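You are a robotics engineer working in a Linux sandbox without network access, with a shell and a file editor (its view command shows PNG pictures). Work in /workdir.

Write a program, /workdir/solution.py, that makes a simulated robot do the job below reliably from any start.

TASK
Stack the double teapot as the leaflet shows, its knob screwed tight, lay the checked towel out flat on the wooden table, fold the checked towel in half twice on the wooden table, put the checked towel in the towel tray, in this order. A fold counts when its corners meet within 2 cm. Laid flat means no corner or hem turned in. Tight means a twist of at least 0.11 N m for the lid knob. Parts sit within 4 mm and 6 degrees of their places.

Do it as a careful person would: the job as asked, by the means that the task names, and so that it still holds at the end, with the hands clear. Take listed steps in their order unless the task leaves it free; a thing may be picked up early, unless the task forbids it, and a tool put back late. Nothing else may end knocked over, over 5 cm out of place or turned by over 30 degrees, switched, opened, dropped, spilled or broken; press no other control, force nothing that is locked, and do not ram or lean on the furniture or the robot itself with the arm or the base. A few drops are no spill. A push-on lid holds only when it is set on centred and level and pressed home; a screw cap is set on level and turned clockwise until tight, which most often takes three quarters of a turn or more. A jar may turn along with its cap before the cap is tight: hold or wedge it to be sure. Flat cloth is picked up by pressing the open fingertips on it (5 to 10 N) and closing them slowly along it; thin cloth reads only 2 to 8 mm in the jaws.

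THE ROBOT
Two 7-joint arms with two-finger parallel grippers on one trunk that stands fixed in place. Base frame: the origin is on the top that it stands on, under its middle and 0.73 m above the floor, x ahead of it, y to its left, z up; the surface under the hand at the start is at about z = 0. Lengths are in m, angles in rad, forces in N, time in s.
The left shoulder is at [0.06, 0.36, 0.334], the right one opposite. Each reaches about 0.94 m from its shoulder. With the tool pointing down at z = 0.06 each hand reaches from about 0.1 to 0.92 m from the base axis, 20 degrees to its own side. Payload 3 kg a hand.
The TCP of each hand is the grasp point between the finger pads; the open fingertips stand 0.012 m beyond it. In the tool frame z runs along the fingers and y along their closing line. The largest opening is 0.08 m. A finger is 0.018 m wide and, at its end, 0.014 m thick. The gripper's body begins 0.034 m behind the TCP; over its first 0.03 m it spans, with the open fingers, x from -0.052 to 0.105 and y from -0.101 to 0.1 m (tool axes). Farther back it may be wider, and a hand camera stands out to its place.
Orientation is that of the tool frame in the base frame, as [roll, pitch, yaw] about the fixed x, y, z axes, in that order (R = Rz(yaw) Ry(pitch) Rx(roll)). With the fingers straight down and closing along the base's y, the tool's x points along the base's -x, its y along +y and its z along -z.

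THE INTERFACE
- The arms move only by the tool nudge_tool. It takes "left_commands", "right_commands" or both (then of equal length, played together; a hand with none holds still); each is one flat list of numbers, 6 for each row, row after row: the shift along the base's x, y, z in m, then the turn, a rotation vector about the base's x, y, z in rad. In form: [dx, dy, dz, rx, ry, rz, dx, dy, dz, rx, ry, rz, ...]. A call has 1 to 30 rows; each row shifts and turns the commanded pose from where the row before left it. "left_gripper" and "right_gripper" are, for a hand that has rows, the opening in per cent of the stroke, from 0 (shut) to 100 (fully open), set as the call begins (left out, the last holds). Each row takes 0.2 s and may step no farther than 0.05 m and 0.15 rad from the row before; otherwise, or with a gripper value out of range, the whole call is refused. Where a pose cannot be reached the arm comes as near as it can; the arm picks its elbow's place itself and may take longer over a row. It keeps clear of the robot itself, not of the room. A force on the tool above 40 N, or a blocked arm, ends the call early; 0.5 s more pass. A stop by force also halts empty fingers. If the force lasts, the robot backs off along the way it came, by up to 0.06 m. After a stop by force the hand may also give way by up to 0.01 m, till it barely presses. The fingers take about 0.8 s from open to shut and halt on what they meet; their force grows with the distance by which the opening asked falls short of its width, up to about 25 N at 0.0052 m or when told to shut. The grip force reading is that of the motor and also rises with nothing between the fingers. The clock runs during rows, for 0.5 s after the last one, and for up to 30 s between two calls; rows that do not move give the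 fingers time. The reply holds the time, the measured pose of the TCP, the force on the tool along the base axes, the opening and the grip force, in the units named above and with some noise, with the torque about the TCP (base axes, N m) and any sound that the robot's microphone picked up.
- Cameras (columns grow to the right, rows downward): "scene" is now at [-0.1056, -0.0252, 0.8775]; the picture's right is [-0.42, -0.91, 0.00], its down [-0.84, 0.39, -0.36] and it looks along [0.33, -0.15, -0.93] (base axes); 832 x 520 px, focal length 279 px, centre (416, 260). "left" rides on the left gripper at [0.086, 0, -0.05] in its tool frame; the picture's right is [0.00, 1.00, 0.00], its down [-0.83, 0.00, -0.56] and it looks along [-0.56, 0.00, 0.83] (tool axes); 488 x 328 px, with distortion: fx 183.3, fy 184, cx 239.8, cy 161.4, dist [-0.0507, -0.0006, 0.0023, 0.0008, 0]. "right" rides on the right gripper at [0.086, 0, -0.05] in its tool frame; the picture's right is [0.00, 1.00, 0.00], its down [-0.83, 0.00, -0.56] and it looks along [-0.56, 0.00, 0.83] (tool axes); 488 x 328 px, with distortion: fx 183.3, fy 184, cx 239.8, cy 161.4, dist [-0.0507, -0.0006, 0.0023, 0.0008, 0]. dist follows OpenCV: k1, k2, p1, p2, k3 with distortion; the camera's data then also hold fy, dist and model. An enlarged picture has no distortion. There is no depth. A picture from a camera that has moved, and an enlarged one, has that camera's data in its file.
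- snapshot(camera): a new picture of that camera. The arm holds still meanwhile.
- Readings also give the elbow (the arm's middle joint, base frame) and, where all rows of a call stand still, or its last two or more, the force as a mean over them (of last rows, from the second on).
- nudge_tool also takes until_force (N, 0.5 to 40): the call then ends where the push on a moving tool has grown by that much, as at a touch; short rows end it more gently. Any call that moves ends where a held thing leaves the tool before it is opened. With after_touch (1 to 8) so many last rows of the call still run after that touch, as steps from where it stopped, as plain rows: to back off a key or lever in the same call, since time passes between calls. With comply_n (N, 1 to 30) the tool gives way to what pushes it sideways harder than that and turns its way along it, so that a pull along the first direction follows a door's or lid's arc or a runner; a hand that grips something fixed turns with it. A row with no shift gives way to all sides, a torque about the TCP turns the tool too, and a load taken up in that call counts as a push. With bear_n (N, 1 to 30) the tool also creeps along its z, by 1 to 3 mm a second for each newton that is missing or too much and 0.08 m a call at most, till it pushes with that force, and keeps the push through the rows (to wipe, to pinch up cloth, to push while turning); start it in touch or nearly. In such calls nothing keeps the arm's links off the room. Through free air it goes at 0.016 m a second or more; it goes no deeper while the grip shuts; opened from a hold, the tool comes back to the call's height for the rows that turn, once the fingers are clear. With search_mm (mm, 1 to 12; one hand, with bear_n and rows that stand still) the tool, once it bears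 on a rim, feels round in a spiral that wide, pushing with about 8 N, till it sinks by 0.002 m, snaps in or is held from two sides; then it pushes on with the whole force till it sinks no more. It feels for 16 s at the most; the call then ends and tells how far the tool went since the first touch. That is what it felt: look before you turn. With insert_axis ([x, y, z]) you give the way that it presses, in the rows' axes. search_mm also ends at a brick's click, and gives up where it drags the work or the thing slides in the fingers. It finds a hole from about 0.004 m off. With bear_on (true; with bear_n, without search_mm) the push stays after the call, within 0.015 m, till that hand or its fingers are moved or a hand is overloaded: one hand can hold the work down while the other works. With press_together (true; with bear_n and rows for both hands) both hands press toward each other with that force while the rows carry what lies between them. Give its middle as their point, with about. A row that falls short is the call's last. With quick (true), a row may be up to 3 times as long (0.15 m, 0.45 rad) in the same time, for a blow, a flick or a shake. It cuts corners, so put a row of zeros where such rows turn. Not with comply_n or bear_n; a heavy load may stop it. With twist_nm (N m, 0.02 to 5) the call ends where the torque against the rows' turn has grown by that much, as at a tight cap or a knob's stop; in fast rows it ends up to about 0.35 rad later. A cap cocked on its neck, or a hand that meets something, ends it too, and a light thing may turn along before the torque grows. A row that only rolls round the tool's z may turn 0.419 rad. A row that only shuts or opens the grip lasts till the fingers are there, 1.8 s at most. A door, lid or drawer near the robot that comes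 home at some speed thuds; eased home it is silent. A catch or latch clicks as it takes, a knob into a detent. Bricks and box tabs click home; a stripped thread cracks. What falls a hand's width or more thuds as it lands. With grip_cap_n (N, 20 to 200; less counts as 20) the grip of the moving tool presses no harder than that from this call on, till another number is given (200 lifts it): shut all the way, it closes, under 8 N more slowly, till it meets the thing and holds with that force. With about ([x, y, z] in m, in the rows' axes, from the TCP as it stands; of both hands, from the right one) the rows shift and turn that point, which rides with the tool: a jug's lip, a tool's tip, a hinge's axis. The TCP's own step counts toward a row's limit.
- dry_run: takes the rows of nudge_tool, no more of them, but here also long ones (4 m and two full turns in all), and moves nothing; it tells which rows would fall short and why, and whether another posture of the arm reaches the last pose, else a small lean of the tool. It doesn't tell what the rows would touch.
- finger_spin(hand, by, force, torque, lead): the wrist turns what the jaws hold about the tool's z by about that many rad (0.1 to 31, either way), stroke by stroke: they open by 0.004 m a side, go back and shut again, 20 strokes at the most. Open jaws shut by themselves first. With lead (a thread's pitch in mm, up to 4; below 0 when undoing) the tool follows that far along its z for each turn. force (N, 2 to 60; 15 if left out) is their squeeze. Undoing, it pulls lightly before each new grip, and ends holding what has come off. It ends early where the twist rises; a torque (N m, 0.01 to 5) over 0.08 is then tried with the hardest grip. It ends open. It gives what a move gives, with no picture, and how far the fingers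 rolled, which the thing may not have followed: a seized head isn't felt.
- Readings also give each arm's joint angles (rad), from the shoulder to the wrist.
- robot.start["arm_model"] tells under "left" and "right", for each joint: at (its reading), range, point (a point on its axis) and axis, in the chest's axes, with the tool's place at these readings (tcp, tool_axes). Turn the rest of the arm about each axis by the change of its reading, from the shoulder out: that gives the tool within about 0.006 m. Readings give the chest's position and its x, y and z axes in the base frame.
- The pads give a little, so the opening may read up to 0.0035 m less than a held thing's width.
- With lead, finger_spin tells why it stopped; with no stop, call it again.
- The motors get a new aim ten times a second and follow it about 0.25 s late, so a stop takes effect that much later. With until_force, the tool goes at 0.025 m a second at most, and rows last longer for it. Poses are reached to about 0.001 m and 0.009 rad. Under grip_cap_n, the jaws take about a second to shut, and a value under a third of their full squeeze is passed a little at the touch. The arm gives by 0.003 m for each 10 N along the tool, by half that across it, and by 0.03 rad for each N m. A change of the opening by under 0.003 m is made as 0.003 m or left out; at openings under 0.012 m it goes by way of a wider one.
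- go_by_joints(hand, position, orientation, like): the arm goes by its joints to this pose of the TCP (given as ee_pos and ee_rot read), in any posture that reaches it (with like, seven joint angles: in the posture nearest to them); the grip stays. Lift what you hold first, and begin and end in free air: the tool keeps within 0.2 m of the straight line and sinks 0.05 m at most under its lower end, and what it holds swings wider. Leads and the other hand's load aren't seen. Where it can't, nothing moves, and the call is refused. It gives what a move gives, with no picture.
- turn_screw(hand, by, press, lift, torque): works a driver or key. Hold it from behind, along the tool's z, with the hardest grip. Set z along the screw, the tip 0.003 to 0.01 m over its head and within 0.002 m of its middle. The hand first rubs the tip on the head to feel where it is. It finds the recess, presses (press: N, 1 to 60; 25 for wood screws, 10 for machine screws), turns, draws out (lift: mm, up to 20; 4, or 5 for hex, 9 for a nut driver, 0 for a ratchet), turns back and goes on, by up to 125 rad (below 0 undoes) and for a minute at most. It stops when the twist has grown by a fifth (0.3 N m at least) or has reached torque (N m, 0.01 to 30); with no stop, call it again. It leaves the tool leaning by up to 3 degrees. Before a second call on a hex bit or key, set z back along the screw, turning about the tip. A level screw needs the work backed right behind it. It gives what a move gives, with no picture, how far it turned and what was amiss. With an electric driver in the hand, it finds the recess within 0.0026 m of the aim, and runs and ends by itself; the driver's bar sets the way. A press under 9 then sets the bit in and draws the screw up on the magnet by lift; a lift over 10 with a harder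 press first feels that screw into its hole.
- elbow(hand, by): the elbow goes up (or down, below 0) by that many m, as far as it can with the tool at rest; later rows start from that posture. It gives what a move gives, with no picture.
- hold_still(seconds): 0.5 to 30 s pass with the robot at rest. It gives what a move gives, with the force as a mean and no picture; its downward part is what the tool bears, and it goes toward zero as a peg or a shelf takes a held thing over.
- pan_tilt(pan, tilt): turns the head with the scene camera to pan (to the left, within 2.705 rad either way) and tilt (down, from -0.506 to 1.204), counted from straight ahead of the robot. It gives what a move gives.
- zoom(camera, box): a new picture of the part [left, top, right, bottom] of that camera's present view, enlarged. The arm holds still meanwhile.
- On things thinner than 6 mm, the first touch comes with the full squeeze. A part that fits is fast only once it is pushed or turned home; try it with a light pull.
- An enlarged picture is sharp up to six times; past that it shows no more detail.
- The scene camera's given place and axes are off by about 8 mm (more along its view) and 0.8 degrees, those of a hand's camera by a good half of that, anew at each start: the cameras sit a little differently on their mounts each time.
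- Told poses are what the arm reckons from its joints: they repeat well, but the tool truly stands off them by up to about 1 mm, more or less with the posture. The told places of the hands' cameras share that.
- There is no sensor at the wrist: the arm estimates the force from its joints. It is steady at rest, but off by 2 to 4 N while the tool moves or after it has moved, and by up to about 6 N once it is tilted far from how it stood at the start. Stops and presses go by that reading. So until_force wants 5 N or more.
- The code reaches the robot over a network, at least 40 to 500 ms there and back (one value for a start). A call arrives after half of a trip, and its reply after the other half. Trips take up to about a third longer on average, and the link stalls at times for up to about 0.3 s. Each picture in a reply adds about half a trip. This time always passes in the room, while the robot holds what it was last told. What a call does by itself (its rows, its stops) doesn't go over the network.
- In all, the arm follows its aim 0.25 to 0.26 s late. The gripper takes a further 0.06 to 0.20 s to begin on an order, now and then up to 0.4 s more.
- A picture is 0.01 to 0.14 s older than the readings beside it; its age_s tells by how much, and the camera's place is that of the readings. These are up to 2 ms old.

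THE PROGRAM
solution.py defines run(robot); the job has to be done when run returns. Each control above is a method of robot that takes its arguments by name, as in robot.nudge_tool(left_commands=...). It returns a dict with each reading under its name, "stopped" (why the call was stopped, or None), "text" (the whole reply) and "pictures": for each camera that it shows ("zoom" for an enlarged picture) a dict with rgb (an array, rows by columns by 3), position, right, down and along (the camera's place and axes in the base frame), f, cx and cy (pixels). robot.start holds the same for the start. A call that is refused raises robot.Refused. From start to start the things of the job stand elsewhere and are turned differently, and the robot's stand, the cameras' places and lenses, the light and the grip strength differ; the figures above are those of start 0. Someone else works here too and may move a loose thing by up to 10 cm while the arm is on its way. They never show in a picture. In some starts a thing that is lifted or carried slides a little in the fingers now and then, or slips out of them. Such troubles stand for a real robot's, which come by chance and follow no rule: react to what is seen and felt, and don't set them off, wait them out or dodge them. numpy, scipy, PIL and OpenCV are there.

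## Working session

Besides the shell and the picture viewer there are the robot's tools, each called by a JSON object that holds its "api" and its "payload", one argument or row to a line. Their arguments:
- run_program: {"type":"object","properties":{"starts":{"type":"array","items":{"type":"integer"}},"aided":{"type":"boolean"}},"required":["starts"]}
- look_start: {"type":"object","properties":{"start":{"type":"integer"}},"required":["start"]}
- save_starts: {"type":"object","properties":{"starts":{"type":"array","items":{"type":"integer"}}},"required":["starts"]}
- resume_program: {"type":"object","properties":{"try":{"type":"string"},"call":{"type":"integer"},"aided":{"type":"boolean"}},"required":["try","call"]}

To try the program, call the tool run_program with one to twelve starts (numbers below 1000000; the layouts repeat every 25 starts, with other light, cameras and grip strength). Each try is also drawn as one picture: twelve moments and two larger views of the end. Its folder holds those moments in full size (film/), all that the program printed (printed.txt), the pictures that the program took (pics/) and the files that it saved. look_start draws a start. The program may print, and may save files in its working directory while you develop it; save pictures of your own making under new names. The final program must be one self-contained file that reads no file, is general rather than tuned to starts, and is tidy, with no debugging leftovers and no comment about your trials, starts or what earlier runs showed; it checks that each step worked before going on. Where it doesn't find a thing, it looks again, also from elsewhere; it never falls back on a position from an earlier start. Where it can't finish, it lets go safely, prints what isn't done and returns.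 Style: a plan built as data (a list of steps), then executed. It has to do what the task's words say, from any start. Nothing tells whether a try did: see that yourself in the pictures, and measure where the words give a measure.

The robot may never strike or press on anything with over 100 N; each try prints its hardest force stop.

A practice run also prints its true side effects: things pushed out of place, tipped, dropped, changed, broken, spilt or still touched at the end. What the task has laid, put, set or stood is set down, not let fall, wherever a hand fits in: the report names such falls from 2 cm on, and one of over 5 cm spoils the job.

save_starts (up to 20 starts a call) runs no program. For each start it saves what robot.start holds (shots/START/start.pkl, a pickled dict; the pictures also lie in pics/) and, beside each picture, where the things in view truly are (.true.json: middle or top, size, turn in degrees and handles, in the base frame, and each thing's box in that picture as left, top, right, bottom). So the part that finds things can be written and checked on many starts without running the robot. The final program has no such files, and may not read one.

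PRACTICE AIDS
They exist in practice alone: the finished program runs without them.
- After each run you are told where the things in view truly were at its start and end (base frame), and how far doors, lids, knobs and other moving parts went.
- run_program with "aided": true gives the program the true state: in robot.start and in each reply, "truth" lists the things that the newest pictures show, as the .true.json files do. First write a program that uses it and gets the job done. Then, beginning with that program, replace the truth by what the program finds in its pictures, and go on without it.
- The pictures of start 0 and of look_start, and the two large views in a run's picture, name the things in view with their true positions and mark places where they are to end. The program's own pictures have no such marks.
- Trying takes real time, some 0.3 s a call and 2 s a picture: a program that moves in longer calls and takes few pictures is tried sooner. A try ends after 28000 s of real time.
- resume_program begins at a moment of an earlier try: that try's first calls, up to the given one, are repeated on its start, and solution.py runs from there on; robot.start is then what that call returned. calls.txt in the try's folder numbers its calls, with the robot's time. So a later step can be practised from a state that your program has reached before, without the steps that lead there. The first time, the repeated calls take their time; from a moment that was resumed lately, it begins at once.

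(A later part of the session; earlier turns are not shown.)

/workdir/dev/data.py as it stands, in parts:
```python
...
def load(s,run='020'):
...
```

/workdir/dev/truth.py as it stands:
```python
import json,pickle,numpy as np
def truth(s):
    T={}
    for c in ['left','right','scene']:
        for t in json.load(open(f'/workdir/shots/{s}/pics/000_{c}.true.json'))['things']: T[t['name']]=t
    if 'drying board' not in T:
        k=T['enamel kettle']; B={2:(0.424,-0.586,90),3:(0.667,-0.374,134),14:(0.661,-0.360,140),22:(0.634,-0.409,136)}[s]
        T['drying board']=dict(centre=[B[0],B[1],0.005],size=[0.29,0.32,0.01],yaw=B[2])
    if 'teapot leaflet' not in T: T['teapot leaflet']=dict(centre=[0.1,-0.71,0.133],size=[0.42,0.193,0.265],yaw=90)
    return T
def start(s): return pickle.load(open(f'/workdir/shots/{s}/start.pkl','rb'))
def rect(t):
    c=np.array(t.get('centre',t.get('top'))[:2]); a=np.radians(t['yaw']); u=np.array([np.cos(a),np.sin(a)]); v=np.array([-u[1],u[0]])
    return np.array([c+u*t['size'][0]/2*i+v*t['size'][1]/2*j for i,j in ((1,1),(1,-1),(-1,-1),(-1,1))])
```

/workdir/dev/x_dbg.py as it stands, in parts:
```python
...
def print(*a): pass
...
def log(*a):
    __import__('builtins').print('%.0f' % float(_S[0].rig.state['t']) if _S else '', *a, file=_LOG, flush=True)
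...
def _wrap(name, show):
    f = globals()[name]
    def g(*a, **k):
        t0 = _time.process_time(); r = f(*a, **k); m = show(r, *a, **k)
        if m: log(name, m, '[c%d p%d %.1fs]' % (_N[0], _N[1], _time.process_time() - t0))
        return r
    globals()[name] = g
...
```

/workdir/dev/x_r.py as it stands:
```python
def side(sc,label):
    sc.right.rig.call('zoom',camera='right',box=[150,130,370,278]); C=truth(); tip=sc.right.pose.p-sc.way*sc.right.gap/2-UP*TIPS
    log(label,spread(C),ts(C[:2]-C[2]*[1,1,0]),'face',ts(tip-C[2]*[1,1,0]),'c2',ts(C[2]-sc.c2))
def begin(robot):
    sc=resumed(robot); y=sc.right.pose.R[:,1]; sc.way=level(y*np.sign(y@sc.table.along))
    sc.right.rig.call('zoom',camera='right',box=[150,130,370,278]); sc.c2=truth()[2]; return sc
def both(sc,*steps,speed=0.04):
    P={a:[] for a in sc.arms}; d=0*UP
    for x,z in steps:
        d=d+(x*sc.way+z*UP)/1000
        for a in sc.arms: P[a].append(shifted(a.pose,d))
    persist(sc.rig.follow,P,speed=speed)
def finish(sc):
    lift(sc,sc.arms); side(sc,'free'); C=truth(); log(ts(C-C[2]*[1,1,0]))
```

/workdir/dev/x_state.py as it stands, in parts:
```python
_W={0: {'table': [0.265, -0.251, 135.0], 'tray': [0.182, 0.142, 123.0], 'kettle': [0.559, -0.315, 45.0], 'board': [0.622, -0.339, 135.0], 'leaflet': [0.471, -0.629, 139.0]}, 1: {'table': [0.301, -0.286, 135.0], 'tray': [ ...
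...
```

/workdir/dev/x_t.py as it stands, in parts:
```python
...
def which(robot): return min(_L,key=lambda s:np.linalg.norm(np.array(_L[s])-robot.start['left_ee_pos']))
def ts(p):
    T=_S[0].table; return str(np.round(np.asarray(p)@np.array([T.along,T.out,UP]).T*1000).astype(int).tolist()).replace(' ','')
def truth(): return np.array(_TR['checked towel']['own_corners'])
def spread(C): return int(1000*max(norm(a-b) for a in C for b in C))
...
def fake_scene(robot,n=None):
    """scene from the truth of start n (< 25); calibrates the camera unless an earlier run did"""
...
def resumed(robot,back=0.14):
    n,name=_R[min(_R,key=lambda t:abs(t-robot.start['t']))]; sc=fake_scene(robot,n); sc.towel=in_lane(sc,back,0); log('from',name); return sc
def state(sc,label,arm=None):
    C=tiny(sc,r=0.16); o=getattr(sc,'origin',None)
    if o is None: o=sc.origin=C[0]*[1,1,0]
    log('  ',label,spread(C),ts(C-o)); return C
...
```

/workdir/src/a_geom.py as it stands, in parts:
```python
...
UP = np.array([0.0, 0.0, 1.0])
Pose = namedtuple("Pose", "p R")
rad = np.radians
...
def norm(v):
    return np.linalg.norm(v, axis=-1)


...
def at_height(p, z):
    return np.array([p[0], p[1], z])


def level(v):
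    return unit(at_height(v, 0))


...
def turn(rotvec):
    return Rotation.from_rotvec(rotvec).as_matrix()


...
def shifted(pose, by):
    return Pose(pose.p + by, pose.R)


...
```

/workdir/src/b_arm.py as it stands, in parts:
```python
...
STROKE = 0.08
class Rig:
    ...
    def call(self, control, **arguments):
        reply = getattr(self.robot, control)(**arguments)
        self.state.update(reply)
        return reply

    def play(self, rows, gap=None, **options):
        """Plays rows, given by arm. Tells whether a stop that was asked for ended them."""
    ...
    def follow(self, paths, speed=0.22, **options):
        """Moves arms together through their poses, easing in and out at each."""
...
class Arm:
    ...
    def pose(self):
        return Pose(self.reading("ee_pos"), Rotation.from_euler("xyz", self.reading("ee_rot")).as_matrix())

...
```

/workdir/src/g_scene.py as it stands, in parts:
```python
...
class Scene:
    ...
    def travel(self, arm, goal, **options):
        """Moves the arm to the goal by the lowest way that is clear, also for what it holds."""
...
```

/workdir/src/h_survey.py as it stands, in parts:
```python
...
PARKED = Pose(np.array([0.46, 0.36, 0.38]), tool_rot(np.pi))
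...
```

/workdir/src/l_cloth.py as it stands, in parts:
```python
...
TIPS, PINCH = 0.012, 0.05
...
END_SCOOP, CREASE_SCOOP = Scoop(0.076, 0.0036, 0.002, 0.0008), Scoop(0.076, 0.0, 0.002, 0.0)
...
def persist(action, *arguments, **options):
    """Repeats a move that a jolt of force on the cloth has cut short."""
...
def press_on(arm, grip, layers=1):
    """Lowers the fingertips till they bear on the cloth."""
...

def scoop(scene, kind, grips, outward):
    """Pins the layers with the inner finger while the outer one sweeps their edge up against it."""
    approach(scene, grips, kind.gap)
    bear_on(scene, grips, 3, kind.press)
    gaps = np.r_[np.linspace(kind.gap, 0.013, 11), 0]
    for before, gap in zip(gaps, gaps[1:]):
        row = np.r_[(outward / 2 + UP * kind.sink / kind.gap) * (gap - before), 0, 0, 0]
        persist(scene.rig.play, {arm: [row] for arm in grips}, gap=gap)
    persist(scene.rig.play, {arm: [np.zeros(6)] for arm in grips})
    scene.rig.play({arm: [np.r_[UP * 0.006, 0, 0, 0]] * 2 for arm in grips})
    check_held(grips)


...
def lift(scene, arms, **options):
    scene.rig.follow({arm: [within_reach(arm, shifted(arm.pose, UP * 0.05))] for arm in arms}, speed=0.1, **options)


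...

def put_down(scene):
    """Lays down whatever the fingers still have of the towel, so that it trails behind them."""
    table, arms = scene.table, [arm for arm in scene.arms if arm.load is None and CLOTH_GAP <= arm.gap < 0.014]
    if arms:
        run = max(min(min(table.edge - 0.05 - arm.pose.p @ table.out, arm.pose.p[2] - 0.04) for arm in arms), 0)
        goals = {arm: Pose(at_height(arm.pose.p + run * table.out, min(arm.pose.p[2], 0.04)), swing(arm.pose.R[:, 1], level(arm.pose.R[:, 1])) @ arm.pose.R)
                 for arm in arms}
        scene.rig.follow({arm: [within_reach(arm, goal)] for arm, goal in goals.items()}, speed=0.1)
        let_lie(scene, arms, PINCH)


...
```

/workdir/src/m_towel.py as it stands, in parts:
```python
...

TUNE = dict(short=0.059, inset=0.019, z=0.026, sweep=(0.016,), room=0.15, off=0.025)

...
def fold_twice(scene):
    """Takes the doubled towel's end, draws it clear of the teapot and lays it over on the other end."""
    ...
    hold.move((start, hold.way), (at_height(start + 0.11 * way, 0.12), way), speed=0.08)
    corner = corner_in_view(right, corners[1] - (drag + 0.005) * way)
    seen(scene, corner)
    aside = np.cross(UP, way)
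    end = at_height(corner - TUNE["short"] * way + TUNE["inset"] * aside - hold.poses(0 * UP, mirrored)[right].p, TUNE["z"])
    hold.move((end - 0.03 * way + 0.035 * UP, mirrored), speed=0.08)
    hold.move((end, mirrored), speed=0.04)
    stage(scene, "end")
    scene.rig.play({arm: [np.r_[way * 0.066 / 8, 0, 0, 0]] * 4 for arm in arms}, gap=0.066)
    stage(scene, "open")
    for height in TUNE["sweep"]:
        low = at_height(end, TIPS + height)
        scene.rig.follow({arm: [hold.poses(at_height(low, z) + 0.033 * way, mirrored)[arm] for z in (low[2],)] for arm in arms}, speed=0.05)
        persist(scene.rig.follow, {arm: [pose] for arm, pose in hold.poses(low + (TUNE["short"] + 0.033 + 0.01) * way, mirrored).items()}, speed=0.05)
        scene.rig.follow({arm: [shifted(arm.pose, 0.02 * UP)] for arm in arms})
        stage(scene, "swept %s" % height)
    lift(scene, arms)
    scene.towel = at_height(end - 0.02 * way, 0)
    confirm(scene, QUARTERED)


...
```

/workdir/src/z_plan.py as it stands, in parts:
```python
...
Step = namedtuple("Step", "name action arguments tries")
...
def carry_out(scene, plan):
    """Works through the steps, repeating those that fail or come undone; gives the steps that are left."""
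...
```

View /workdir/pics/m0.png

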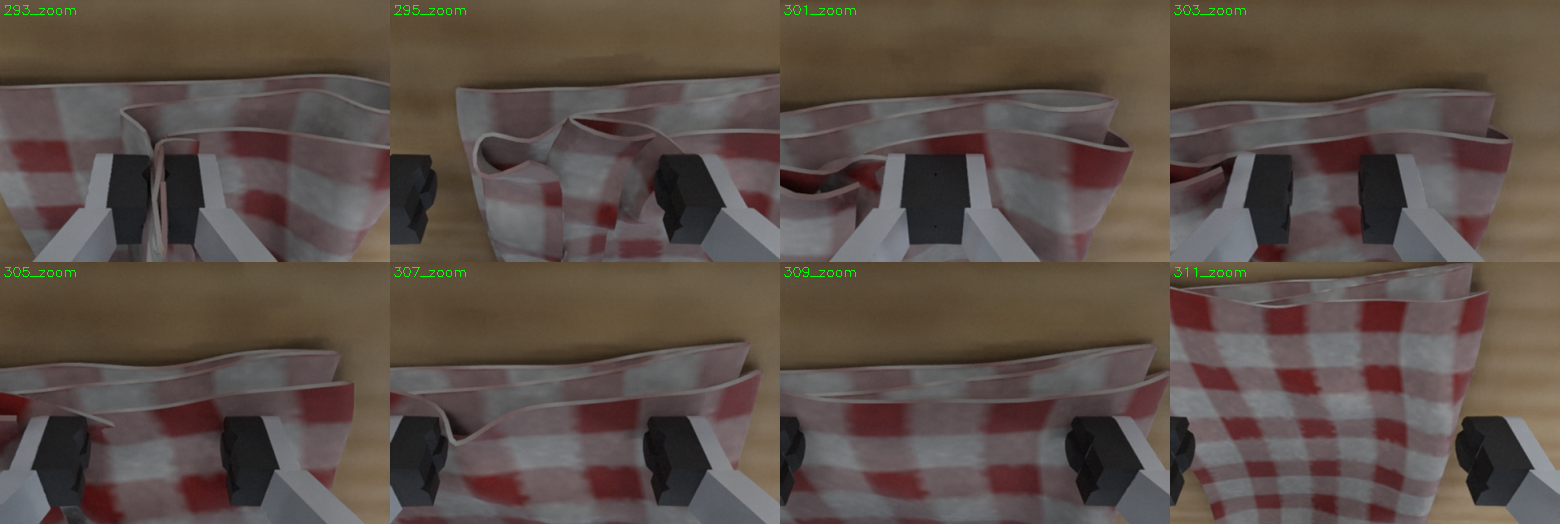

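```bash
cd /workdir && cat > dev/x_e.py <<'E'
def run(robot):
    sc=begin(robot); way=sc.way; arms=sc.arms
    both(sc,(-24,0))
    side(sc,'end')
    sc.rig.play({a:[np.r_[way*0.066/8,0,0,0]]*4 for a in arms},gap=0.066)
    side(sc,'open')
    both(sc,(-10,0),(0,40))
    sc.rig.play({a:[np.r_[-way*0.047/4,np.cross(way,UP)*rad(2)/4]]*4 for a in arms},gap=0)
    log(ts(sc.right.pose.R[:,2]))
    both(sc,(0,-30))
    for a in arms:
        press_on(a,Pose(at_height(a.pose.p,TIPS+0.003),a.pose.R),4); log(a.name,a.pose.p[2]-TIPS)
    side(sc,'pin')
    for g in (0.02,0.04,0.06,0.08):
        persist(sc.rig.play,{a:[np.r_[way*0.005,0,0,0]]*2 for a in arms},gap=g); side(sc,'g%.2f'%g)
    finish(sc); sc.right.rig.call('zoom',camera='right',box=[60,70,420,312])
E
./mx dev/x_r.py
```

```text
(no output)
```

{"api": "resume_program", "payload": {
  "try": "112_start112",
  "call": 249,
  "aided": true
}}

```text
start 112: the program ran to its end; ended at 436 s after 22 calls; force stops 0; side effects: none; picture: runs/117_start112/film.png
truly, at the start (base frame, m): enamel kettle middle [0.558, -0.316, 0.06], turned 45.0 degrees; enamel teapot middle [0.698, -0.502, 0.046], turned -126.0 degrees; tea strainer middle [0.82, -0.277, 0.032], turned 147.0 degrees; teapot lid middle [0.857, -0.382, 0.02], turned -89.0 degrees; knob collar middle [0.572, -0.047, 0.004], turned 131.0 degrees; lid knob middle [0.718, -0.18, 0.01], turned -179.0 degrees; checked towel middle [0.315, -0.086, 0.01], its own corners [[0.502, -0.074, 0.001], [0.3, 0.113, 0.001], [0.312, -0.094, 0.013], [0.313, -0.292, 0.002]], 59% lying open; wooden table top [0.265, -0.251, 0.0], turned 135.0 degrees; towel tray top [0.144, 0.168, 0.004], turned 121.0 degrees; drying board middle [0.622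, -0.339, 0.005], turned 135.0 degrees; teapot leaflet middle [0.463, -0.617, 0.133], turned 135.0 degrees
truly, at the end (base frame, m): enamel kettle middle [0.559, -0.315, 0.06], turned 45.0 degrees; enamel teapot middle [0.56, -0.313, 0.142], turned 43.0 degrees; checked towel middle [0.419, -0.024, 0.004], its own corners [[0.414, -0.143, 0.007], [0.42, -0.145, 0.006], [0.393, -0.135, 0.001], [0.389, -0.125, 0.001]], 28% lying open; wooden table top [0.265, -0.251, 0.0], turned 135.0 degrees; towel tray top [0.144, 0.168, 0.004], turned 121.0 degrees; towel tray middle [0.144, 0.168, 0.015], turned 121.0 degrees; drying board middle [0.622, -0.339, 0.005], turned 135.0 degrees
```

```bash
cd /workdir && cat runs/117_start112/log.txt | cut -c1-160; C=3 dev/last 9 0.8 117
```

```text
411 from 112:112:249
414 end 75 [[-71,8,15],[-71,7,27]] face [-71,19,14] c2 [-13,1,0]
415 open 45 [[-42,1,15],[-42,7,17]] face [-70,18,14] c2 [-12,1,0]
420 [30,1,-1000]
424 left 0.0040999999999999995
427 right 0.005600000000000001
427 pin 45 [[-42,1,15],[-42,7,17]] face [-95,19,6] c2 [-12,1,0]
428 g0.02 39 [[-36,2,18],[-25,8,19]] face [-95,20,6] c2 [-12,-1,0]
430 g0.04 35 [[-32,5,15],[-22,9,17]] face [-95,19,6] c2 [-12,1,0]
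432 g0.06 37 [[21,12,9],[27,13,6]] face [-94,20,6] c2 [-13,0,0]
433 g0.08 37 [[21,11,9],[26,12,6]] face [-94,21,6] c2 [-13,-1,0]
436 free 37 [[21,9,7],[26,12,6]] face [-93,21,54] c2 [-13,-1,0]
436 [[21,9,7],[26,12,6],[0,0,1],[-10,4,1]]
```

View /workdir/pics/m0.png

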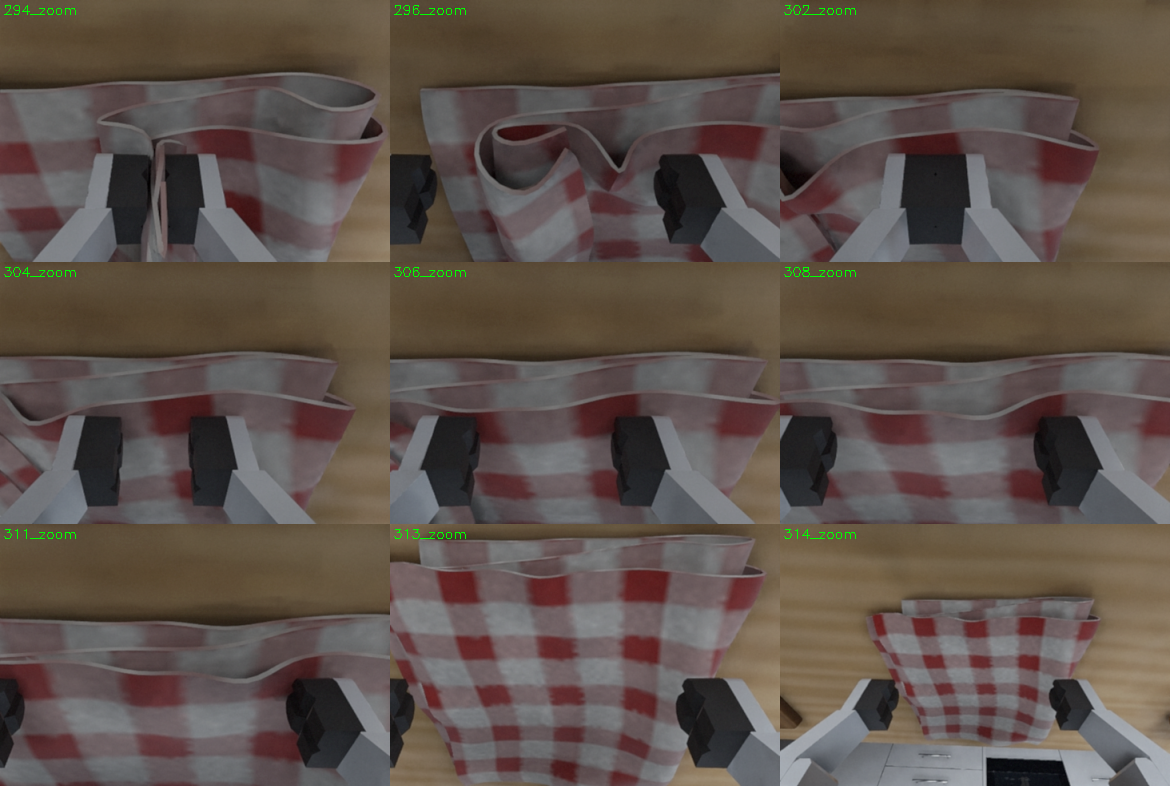

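```bash
cd /workdir && python - <<'E'
import re
p='src/m_towel.py'; s=open(p).read()
a=s.index('    scene.rig.play({arm: [np.r_[way * 0.066 / 8'); b=s.index('    scene.towel = at_height(end - 0.02 * way, 0)')
s=s[:a]+'''    unroll(scene, arms, way)
'''+s[b:]
s=s.replace('scene.towel = at_height(end - 0.02 * way, 0)','scene.towel = at_height(end + 0.01 * way, 0)')
s=s.replace('TUNE = dict(short=0.059, inset=0.019, z=0.026, sweep=(0.016,), room=0.15, off=0.025)','TUNE = dict(short=0.086, inset=0.016, z=0.026, room=0.15, off=0.025)')
open(p,'w').write(s)
p='src/l_cloth.py'; s=open(p).read()
s=s.replace('''    gaps = np.r_[np.linspace(kind.gap, 0.013, 11), 0]
    for before, gap in zip(gaps, gaps[1:]):
        row = np.r_[(outward / 2 + UP * kind.sink / kind.gap) * (gap - before), 0, 0, 0]
        persist(scene.rig.play, {arm: [row] for arm in grips}, gap=gap)
''','''    move_one_finger(scene, grips, np.r_[np.linspace(kind.gap, 0.013, 11), 0], outward + 2 * UP * kind.sink / kind.gap)
''')
s=s.replace('''def scoop(scene, kind''','''def move_one_finger(scene, arms, gaps, side):
    """Takes the fingers through these openings, while the hands move so that only the finger on the given side stirs."""
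    for before, gap in zip(gaps, gaps[1:]):
        persist(scene.rig.play, {arm: [np.r_[side * (gap - before) / 2, 0, 0, 0]] for arm in arms}, gap=gap)


def scoop(scene, kind''')
s=s.replace('''def put_down(scene):''','''def unroll(scene, arms, way):
    """Lets go of a scooped end that lies curled back; then one finger pins the layers while the other smooths the curl out."""
    starts = {arm: Pose(arm.pose.p - 0.024 * way, turn(rad(2) * np.cross(way, UP)) @ arm.pose.R) for arm in arms}
    persist(scene.rig.play, {arm: [np.r_[way * 0.008, 0, 0, 0]] * 4 for arm in arms}, gap=0.066)
    stage(scene, "open")
    scene.rig.follow({arm: [shifted(arm.pose, -0.01 * way), shifted(arm.pose, 0.04 * UP - 0.01 * way)] for arm in arms}, speed=0.06)
    scene.rig.follow({arm: [shifted(start, 0.04 * UP), start] for arm, start in starts.items()}, speed=0.06, gap=0)
    for arm, start in starts.items():
        press_on(arm, Pose(at_height(start.p, TIPS + 0.003), start.R), 4)
    stage(scene, "pin")
    move_one_finger(scene, arms, np.linspace(0, STROKE, 7), way)
    stage(scene, "spread")
    lift(scene, arms)


def put_down(scene):''')
open(p,'w').write(s)
E
cat > dev/x_e.py <<'E'
def stage(sc,label):
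    if label in('end','open','pin','spread'):
        sc.right.rig.call('zoom',camera='right',box=[110,110,410,312]); C=truth(); log(label,spread(C),ts(C-C[2]*[1,1,0]),'tcp',ts(sc.right.pose.p-C[2]*[1,1,0]))
def run(robot):
    sc=resumed(robot); fold_twice(sc)
E
./mx; cat dev/x_whole.py; cat dev/x_dbg.py | head -60
```

```text
import json
_D={}
def rec(sc,label,**k):
    if 'checked towel' not in _TR: return
    T=sc.table; B=np.array([T.along,T.out,UP]).T; f=lambda p:np.round(1000*np.asarray(p)@B,1).tolist()
    _D.setdefault(label,[]).append(dict(C=f(truth()),top=_TR['checked towel']['top_z'],l=f(sc.left.pose.p),r=f(sc.right.pose.p),g=[sc.left.gap,sc.right.gap],c=_N[0],t=sc.rig.state['t'],**{a:f(b) for a,b in k.items()})); json.dump(_D,open('data.json','w'))
def stage(sc,label):
    if label!='free': sc.right.rig.call('zoom',camera='right',box=[0,0,488,328])
    rec(sc,label)
    if label=='free': C=truth(); log('  TRAY',spread(C),ts(C-C[2]*[1,1,0]),_TR['checked towel']['top_z'],'c%d'%_N[0])
def seen(sc,corner): sc.corner=corner; rec(sc,'seen',corner=corner)
def chosen(spared,lean):
    if spared or lean not in (20,35,45): log('  drape',spared,lean)
_wrap('scoop',lambda r,sc,k,*a:stage(sc,'held' if k is END_SCOOP else 'spine'))
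_wrap('look_at_towel',lambda r,sc,*a:rec(sc,'look',quad=r))
def _surveyed(r,sc):
    json.dump([sc.right.mount.tolist(),sc.right.wood.tolist()],open('mount.json','w'))
    bad=[k.name+_err(k,p) for k,p in sc.things.items() if _NAMES[k.name] in _TR and norm(carry(p,k.centre)-_TR[_NAMES[k.name]]['centre'])>0.012]
    if bad: log('  survey',*bad)
_trouble_with2=trouble_with; _T=[0]
class Stop(Exception): pass
def trouble_with(scene,name,action,*a):
    t=_trouble_with2(scene,name,action,*a)
    if t is None and name=='find the things': _surveyed(None,scene)
    if t is not None and ('towel' in name):
        _T[0]+=1
        if _T[0]>4: raise Stop
    return t
_run=run
def run(robot):
    try: _run(robot)
    except Stop: pass


# ---- development tracing
import time as _time, traceback as _tb
np.set_printoptions(precision=4, suppress=True, linewidth=170)
VERBOSE = 0
def print(*a): pass
_JL = open('joints.txt','w'); _LOG = open('log.txt', 'w'); _S = []; _TR = {}
_NAMES = dict(kettle='enamel kettle', teapot='enamel teapot', strainer='tea strainer', lid='teapot lid', knob='lid knob', collar='knob collar')
def log(*a):
    __import__('builtins').print('%.0f' % float(_S[0].rig.state['t']) if _S else '', *a, file=_LOG, flush=True)
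def _mm(v): return '(' + ' '.join('%.1f' % (1000 * x) for x in v) + ')'
def _err(kind, pose):
    t = _TR.get(_NAMES[kind.name])
    if not t: return ''
    d = carry(pose, kind.centre) - t['centre']
    if kind.limbs: d += heading(rad(t['yaw'])) * (0.003 if kind is TEAPOT else 0.0017)
    return 'err' + _mm(d) + ' tilt %.0f/%s' % (np.degrees(tilt_of(pose)), t['tilt'])
_Scene_init = Scene.__init__
def _init(self, robot):
    if 'arm_model' not in robot.start:
        robot.start['arm_model'] = {'left': {'point': [[0.06, 0.36, 0]]}, 'right': {'point': [[0.06, -0.36, 0]]}}; robot.start['chest position'] = [0, 0, 0.334]
    _Scene_init(self, robot); _S.append(self)
Scene.__init__ = _init
_call = Rig.call; _N = [0, 0]
def _traced_call(self, control, **kw):
    r = _call(self, control, **kw); _N[0] += 1; _N[1] += control == 'zoom'
    if 'right_joint angles' in r: __import__('builtins').print(_N[0],*np.round(np.r_[r['left_joint angles'],r['right_joint angles'],r['left_ee_pos'],r['right_ee_pos'],r['left_elbow'],r['right_elbow'],r['left_finger_gap']*10,r['right_finger_gap']*10,r['left_wrist_force'][2],r['right_wrist_force'][2]],3),file=_JL,flush=True)
    for t in r.get('truth') or []: _TR[t['name']] = t
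    extra = [x for x in r['text'].split('\n') if 'heard' in x or 'short' in x or 'reach' in x]
    if r['stopped'] and 'limit at 40' in r['stopped']: log('   spike',r['stopped'][8:28],_N[0])
    elif (r['stopped'] and 'as was asked' not in r['stopped']) or extra: log('   call', _N[0], str(r['stopped'])[8:80], [x[:5] + x[x.rfind('(row'):][:75] for x in extra], r.get('right_ee_pos'))
    return r
Rig.call = _traced_call
def _wrap(name, show):
    f = globals()[name]
    def g(*a, **k):
        t0 = _time.process_time(); r = f(*a, **k); m = show(r, *a, **k)
        if m: log(name, m, '[c%d p%d %.1fs]' % (_N[0], _N[1], _time.process_time() - t0))
        return r
    globals()[name] = g
if 0: _wrap('fit', lambda r, kind, poses, views, span, rise=1, *a, **k: None if span == 0.015 or span == 0.016 else '%s %.2f %s %s' % (kind.name, r[0], _mm(r[1].p), _err(kind, r[1])))
if 0: _wrap('calibrate', lambda r, s: _mm(s.right.mount))
if 0: _wrap('detect', lambda r, kind, *a: kind.name + str([(round(float(q), 2), p.p[:2].round(3).tolist()) for q, p in r]))
if VERBOSE: _wrap('choose_grasp', lambda r, s, kind, pose, things, leans=0, *a, **k: None if leans == (0,) else kind.name + (' None' if r is None else ' lean %.0f tilt %.0f roll %.0f' % (np.degrees(angle_between(-r.R[:, 2], pose.R[:, 2])), np.degrees(angle_between(r.R[:, 2], -UP)), np.degrees(s.right.roll(r)))))
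if VERBOSE: _wrap('pick', lambda r, s, kind, tool: 'gap %.4f' % s.right.gap)
if VERBOSE: _wrap('feel_way', lambda r, arm, g, *a, **k: '%s dz %.1f' % (r, 1000 * (arm.pose.p[2] - g.p[2])))
if VERBOSE: _wrap('set_down', lambda r, s, g: _mm(s.right.pose.p))
if VERBOSE: _wrap('seen_in_hand', lambda r, s, v: _err(s.right.load.kind, compose(s.right.pose, s.right.load.pose)))
_trouble_with = trouble_with
def trouble_with(scene, name, action, *a):
    t0 = _N[0]; t = _trouble_with(scene, name, action, *a)
    if t is not None: log('TROUBLE', name[:22], '|', str(t)[:90], 'c%d-%d' % (t0, _N[0]))
    elif name not in ('backing off', 'letting go'): _OK.append('%s c%d' % (name.split()[2 if name.startswith('put the') or name.startswith('set') else 0], _N[0])); _done(scene, name)
    return t
_OK = []
def _done(scene, name):
    if name.startswith('screw') or name.endswith('the tray'): log('ok', *_OK); _OK.clear()
_allows = Rig.allows
def _traced_allows(self, paths): _N[0] += 1; return _allows(self, paths)
```

{"api": "resume_program", "payload": {
  "try": "095_start5",
  "call": 39,
  "aided": true
}}

```text
start 5: the program ran to its end; ended at 187 s after 48 calls; force stops 1, the hardest at 40 N; side effects: none; picture: runs/118_start5/film.png
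truly, at the start (base frame, m): enamel kettle middle [0.559, -0.315, 0.06], turned 45.0 degrees; enamel teapot middle [0.733, -0.476, 0.045], turned 49.0 degrees; tea strainer middle [0.85, -0.352, 0.032], turned -153.0 degrees; teapot lid middle [0.762, -0.23, 0.026], turned 89.0 degrees; knob collar middle [0.516, -0.124, 0.004], turned 52.0 degrees; lid knob middle [0.677, -0.117, 0.01], turned -78.0 degrees; checked towel middle [0.387, -0.03, 0.01], its own corners [[0.573, -0.005, 0.001], [0.36, 0.169, 0.001], [0.385, -0.038, 0.012], [0.399, -0.235, 0.002]], 60% lying open; wooden table top [0.265, -0.251, 0.0], turned 135.0 degrees; towel tray top [0.156, 0.129, 0.004], turned 133.0 degrees; teapot leaflet middle [0.49, -0.661, 0.133], turned 138.0 degrees; drying board middle [0.622, -0.339, 0.005], turned 135.0 degrees
truly, at the end (base frame, m): enamel kettle middle [0.559, -0.315, 0.06], turned 45.0 degrees; enamel teapot middle [0.733, -0.476, 0.045], turned 49.0 degrees; tea strainer middle [0.85, -0.352, 0.032], turned -153.0 degrees; teapot lid middle [0.762, -0.23, 0.026], turned 89.0 degrees; knob collar middle [0.516, -0.124, 0.004], turned 52.0 degrees; lid knob middle [0.677, -0.117, 0.01], turned -78.0 degrees; checked towel middle [0.409, -0.035, 0.005], its own corners [[0.369, -0.133, 0.008], [0.377, -0.143, 0.006], [0.386, -0.154, 0.002], [0.387, -0.145, 0.001]], 28% lying open; wooden table top [0.265, -0.251, 0.0], turned 135.0 degrees; towel tray top [0.156, 0.129, 0.004], turned 133.0 degrees; towel tray middle [0.156, 0.129, 0.015], turned 133.0 degrees
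```

```bash
cd /workdir && cat runs/118_start5/log.txt | cut -c1-160; C=3 dev/last 6 0.8 118
```

```text
103 from 095:5:39
105   see 0.0597 [302 202 308 198] mis 10 c3 F1 [-10,0,-2] [-7,7,-1] hem [2,-2,-3]
142    spike in row 1 (right hand 22
145   scoop l 4.9 (F6 z-0.4) r 7.0 (F7 z-0.4)
151   corner [[-2,0,3],[-7,7,2]] held [[-1,-15,-12],[-3,-14,-10]]
156 end 87 [[-85,4,15],[-86,4,17],[0,0,3],[-6,7,2]] tcp [-84,18,27]
158 open 80 [[-80,1,11],[-76,4,14],[0,0,2],[-6,7,1]] tcp [-51,20,27]
167 pin 81 [[-81,1,13],[-76,4,15],[0,0,2],[-6,7,1]] tcp [-107,22,18]
177 spread 25 [[-22,12,7],[-14,3,6],[0,0,2],[-5,8,1]] tcp [-65,24,18]
186   see 0.0314 [152 206 160 204] mis 8 c48 F2 27 [[-31,-3,8],[-19,-5,6],[-4,-6,2],[-10,1,1]] z24
```

View /workdir/pics/m0.png

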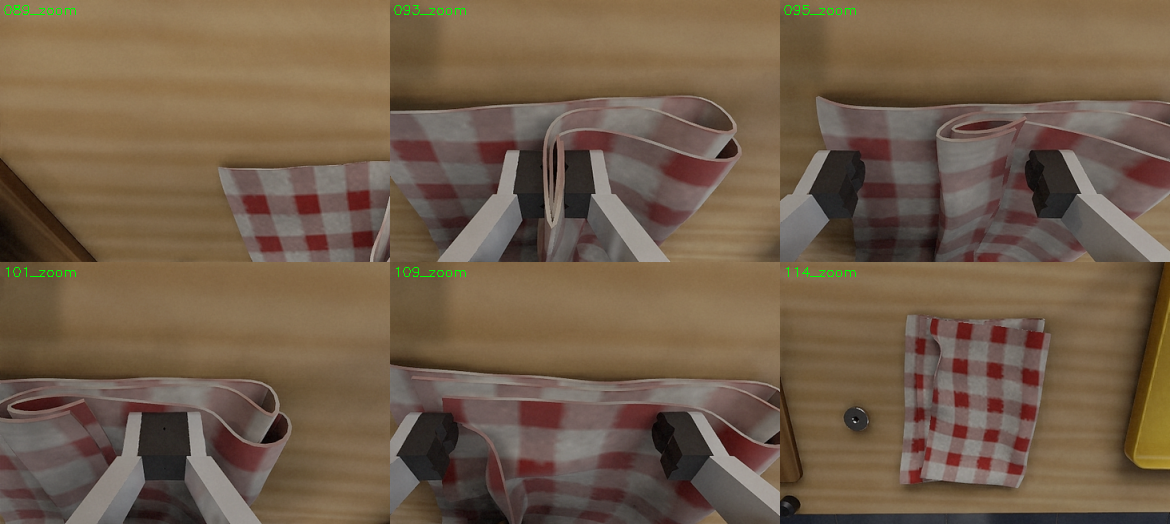

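```bash
cd /workdir && cat dev/gen.py; python - <<'E'
import sys,json,glob,numpy as np
sys.path.insert(0,'dev')
from truth import *
exec(open('dev/x_state.py').read())
print(sorted(_M))
for n in range(25):
    T=truth(n); w=_W[n]; f=np.radians(w['table'][2]-90); out=np.array([np.cos(f),np.sin(f)]); al=np.array([out[1],-out[0]])
    k=np.array(w['kettle'][:2])@al; tr=np.array(w['tray'][:2])@al
    bad=[]
    for nm,t in T.items():
        if nm in('enamel teapot','tea strainer','teapot lid','lid knob','knob collar'):
            p=np.array(t['centre'][:2])
            if p@al<k-0.06: bad.append('%s %.2f'%(nm[-4:],p@al-k))
    print(n,'k%.2f tray%.2f'%(k,tr),bad)
E
```

```text
"""writes dev/x_state.py: true layouts and the mounts measured in earlier runs"""
import glob,json,re,sys,os; sys.path.insert(0,'/workdir/dev')
from truth import truth,start
W={}
for n in range(25):
    T=truth(n); t=T['towel tray']; k=T['enamel kettle']; b=T['drying board']; l=T['teapot leaflet']; w=T['wooden table']
    W[n]=dict(table=w['top'][:2]+[w['yaw']],tray=t.get('top',t.get('centre'))[:2]+[t['yaw']],kettle=k['centre'][:2]+[k['yaw']],board=b['centre'][:2]+[b['yaw']],leaflet=l['centre'][:2]+[l['yaw']])
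M={}
for f in sorted(glob.glob('/workdir/runs/*/mount.json')): M[int(re.search(r'start(\d+)',f)[1])]=json.load(open(f))
open('/workdir/dev/x_state.py','w').write('\n_W=%r\n_M=%r\n'%(W,M))
R={}
for l in open('/workdir/dev/points.txt'):
    for a in l.split():
        run,st,c=a.split(':'); t=[float(x.split()[1]) for x in open('/workdir/runs/%s_start%s/calls.txt'%(run,st)) if x.split()[0]==c][0]; R[t]=(int(st),a)
open('/workdir/dev/x_state.py','a').write('_R=%r\n'%R)
[0, 1, 2, 3, 4, 5, 6, 7, 8, 9, 10, 11, 12, 13, 16, 17, 19, 22, 27, 31, 32, 33, 34, 35, 37, 100, 101, 102, 103, 104, 105, 109, 110, 112, 116, 118, 119]
0 k0.62 tray0.03 ['llar -0.11']
1 k0.67 tray0.11 [' lid -0.07']
2 k0.52 tray-0.11 ['knob -0.10']
3 k0.67 tray0.09 ['knob -0.12']
4 k0.63 tray0.03 ['llar -0.15']
5 k0.62 tray0.02 ['llar -0.17']
6 k0.62 tray0.01 ['llar -0.10']
7 k0.62 tray0.06 ['llar -0.16', 'knob -0.10']
8 k0.62 tray0.04 ['llar -0.18']
9 k0.57 tray-0.01 []
10 k0.52 tray-0.06 ['llar -0.18']
11 k0.62 tray0.05 ['llar -0.13', 'knob -0.10']
12 k0.62 tray-0.02 ['llar -0.18']
13 k0.57 tray-0.01 ['llar -0.13', 'knob -0.12']
14 k0.66 tray0.02 ['llar -0.17', 'knob -0.19']
15 k0.62 tray0.01 []
16 k0.54 tray-0.11 ['llar -0.09', 'knob -0.14']
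17 k0.62 tray0.02 ['knob -0.13']
18 k0.64 tray-0.01 ['knob -0.07']
19 k0.67 tray-0.02 ['llar -0.20', 'knob -0.17']
20 k0.62 tray-0.01 ['iner -0.07']
21 k0.62 tray0.01 ['llar -0.13']
22 k0.68 tray0.04 ['knob -0.12']
23 k0.62 tray0.00 ['knob -0.10']
24 k0.52 tray-0.08 ['llar -0.13']
```

```bash
cd /workdir && sed -i 's/short=0.086/short=0.074/' src/m_towel.py && cat > dev/x_w.py <<'E'
import json
_D={}
def rec(sc,label,**k):
    if 'checked towel' not in _TR: return
    T=sc.table; B=np.array([T.along,T.out,UP]).T; f=lambda p:np.round(1000*np.asarray(p)@B,1).tolist()
    _D.setdefault(label,[]).append(dict(C=f(truth()),top=_TR['checked towel']['top_z'],l=f(sc.left.pose.p),r=f(sc.right.pose.p),g=[sc.left.gap,sc.right.gap],c=_N[0],t=sc.rig.state['t'],**{a:f(b) for a,b in k.items()})); json.dump(_D,open('data.json','w'))
def stage(sc,label):
    if label in('laid','let'): return
    sc.right.rig.call('zoom',camera='right',box=[100,110,424,328]); rec(sc,label)
def seen(sc,corner): sc.corner=corner; rec(sc,'seen',corner=corner)
_wrap('scoop',lambda r,sc,k,*a:stage(sc,'held' if k is END_SCOOP else 'spine'))
_wrap('look_at_towel',lambda r,sc,*a:rec(sc,'look',quad=r))
def towel_only(robot,*more):
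    sc=fake_scene(robot,min(_M,key=lambda n:9*(n%25!=which(robot))+n) if which(robot) in _M else None)
    carry_out(sc,[Step('lay',lay_flat,(),2),Step('fold once',fold_once,(),1),Step('fold again',fold_twice,(),1)]+[Step(f.__name__,f,(),1) for f in more])
    return sc
E
cat > dev/x_e.py <<'E'
_unroll=unroll
def unroll(sc,arms,way):
    P={a:a.pose for a in arms}; _unroll(sc,arms,way); stage(sc,'free')
    at={a:shifted(p,(TUNE['short']-0.143)*way+0.01*level(P[arms[0]].p+P[arms[1]].p-2*p.p)*(a is sc.right)) for a,p in P.items()}
    sc.rig.follow({a:[Pose(at_height(p.p,0.07),p.R),Pose(at_height(p.p,0.035),p.R)] for a,p in at.items()},speed=0.08,gap=0)
    for a,p in at.items(): press_on(a,Pose(at_height(p.p,TIPS+0.003),p.R),4)
    lift(sc,arms); stage(sc,'ironed')
    sc.travel(sc.left,PARKED,gap=STROKE)
    a=sc.right; st=Pose(at_height((P[arms[0]].p+P[arms[1]].p)/2-0.008*way,0.026),turn(rad(2)*np.cross(way,UP))@P[a].R)
    sc.rig.follow({a:[shifted(st,0.04*UP),st]},speed=0.08,gap=0); press_on(a,Pose(at_height(st.p,TIPS+0.003),st.R),4)
    move_one_finger(sc,[a],np.linspace(0,STROKE,7),way); lift(sc,[a])
def run(robot):
    towel_only(robot)
E
./mx dev/x_w.py; cat > dev/f3 <<'E'
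#!/usr/bin/env python
# f3 RUN label... : corner offsets from c2 at these stages
import sys,glob,json,numpy as np
run=sys.argv[1]; labs=sys.argv[2:]
f=lambda a:str(np.round(a).astype(int).tolist()).replace(' ','').replace('],[','|').strip('[]')
def sp(C,k=3): return max(np.linalg.norm((a-b)[:k]) for a in C for b in C)
for d in sorted(glob.glob('/workdir/runs/%s_*'%run),key=lambda d:int(d.split('start')[1])):
    try: D=json.load(open(d+'/data.json'))
    except Exception: continue
    o=[d.split('start')[1]]
    for l in labs:
        full=l.endswith('+'); l=l.rstrip('+')
        if l not in D: continue
        e=D[l][-1]; C=np.array(e['C'])
        if l=='held': o.append('held %s g%.1f'%(f(C[:2]-e['r']),1000*e['g'][1])); continue
        if l=='end': o.append('tcp %s'%f((np.array(e['r'])-C[2])[:2])); continue
        o.append('%s %.0f/%.0f'%(l,sp(C),sp(C,2))+(' %s t%.0f'%(f((C-C[2]*[1,1,0])[[0,1,3]]),1000*e['top']) if full else ''))
    print('; '.join(o))
E
chmod +x dev/f3
```

```text
(no output)
```

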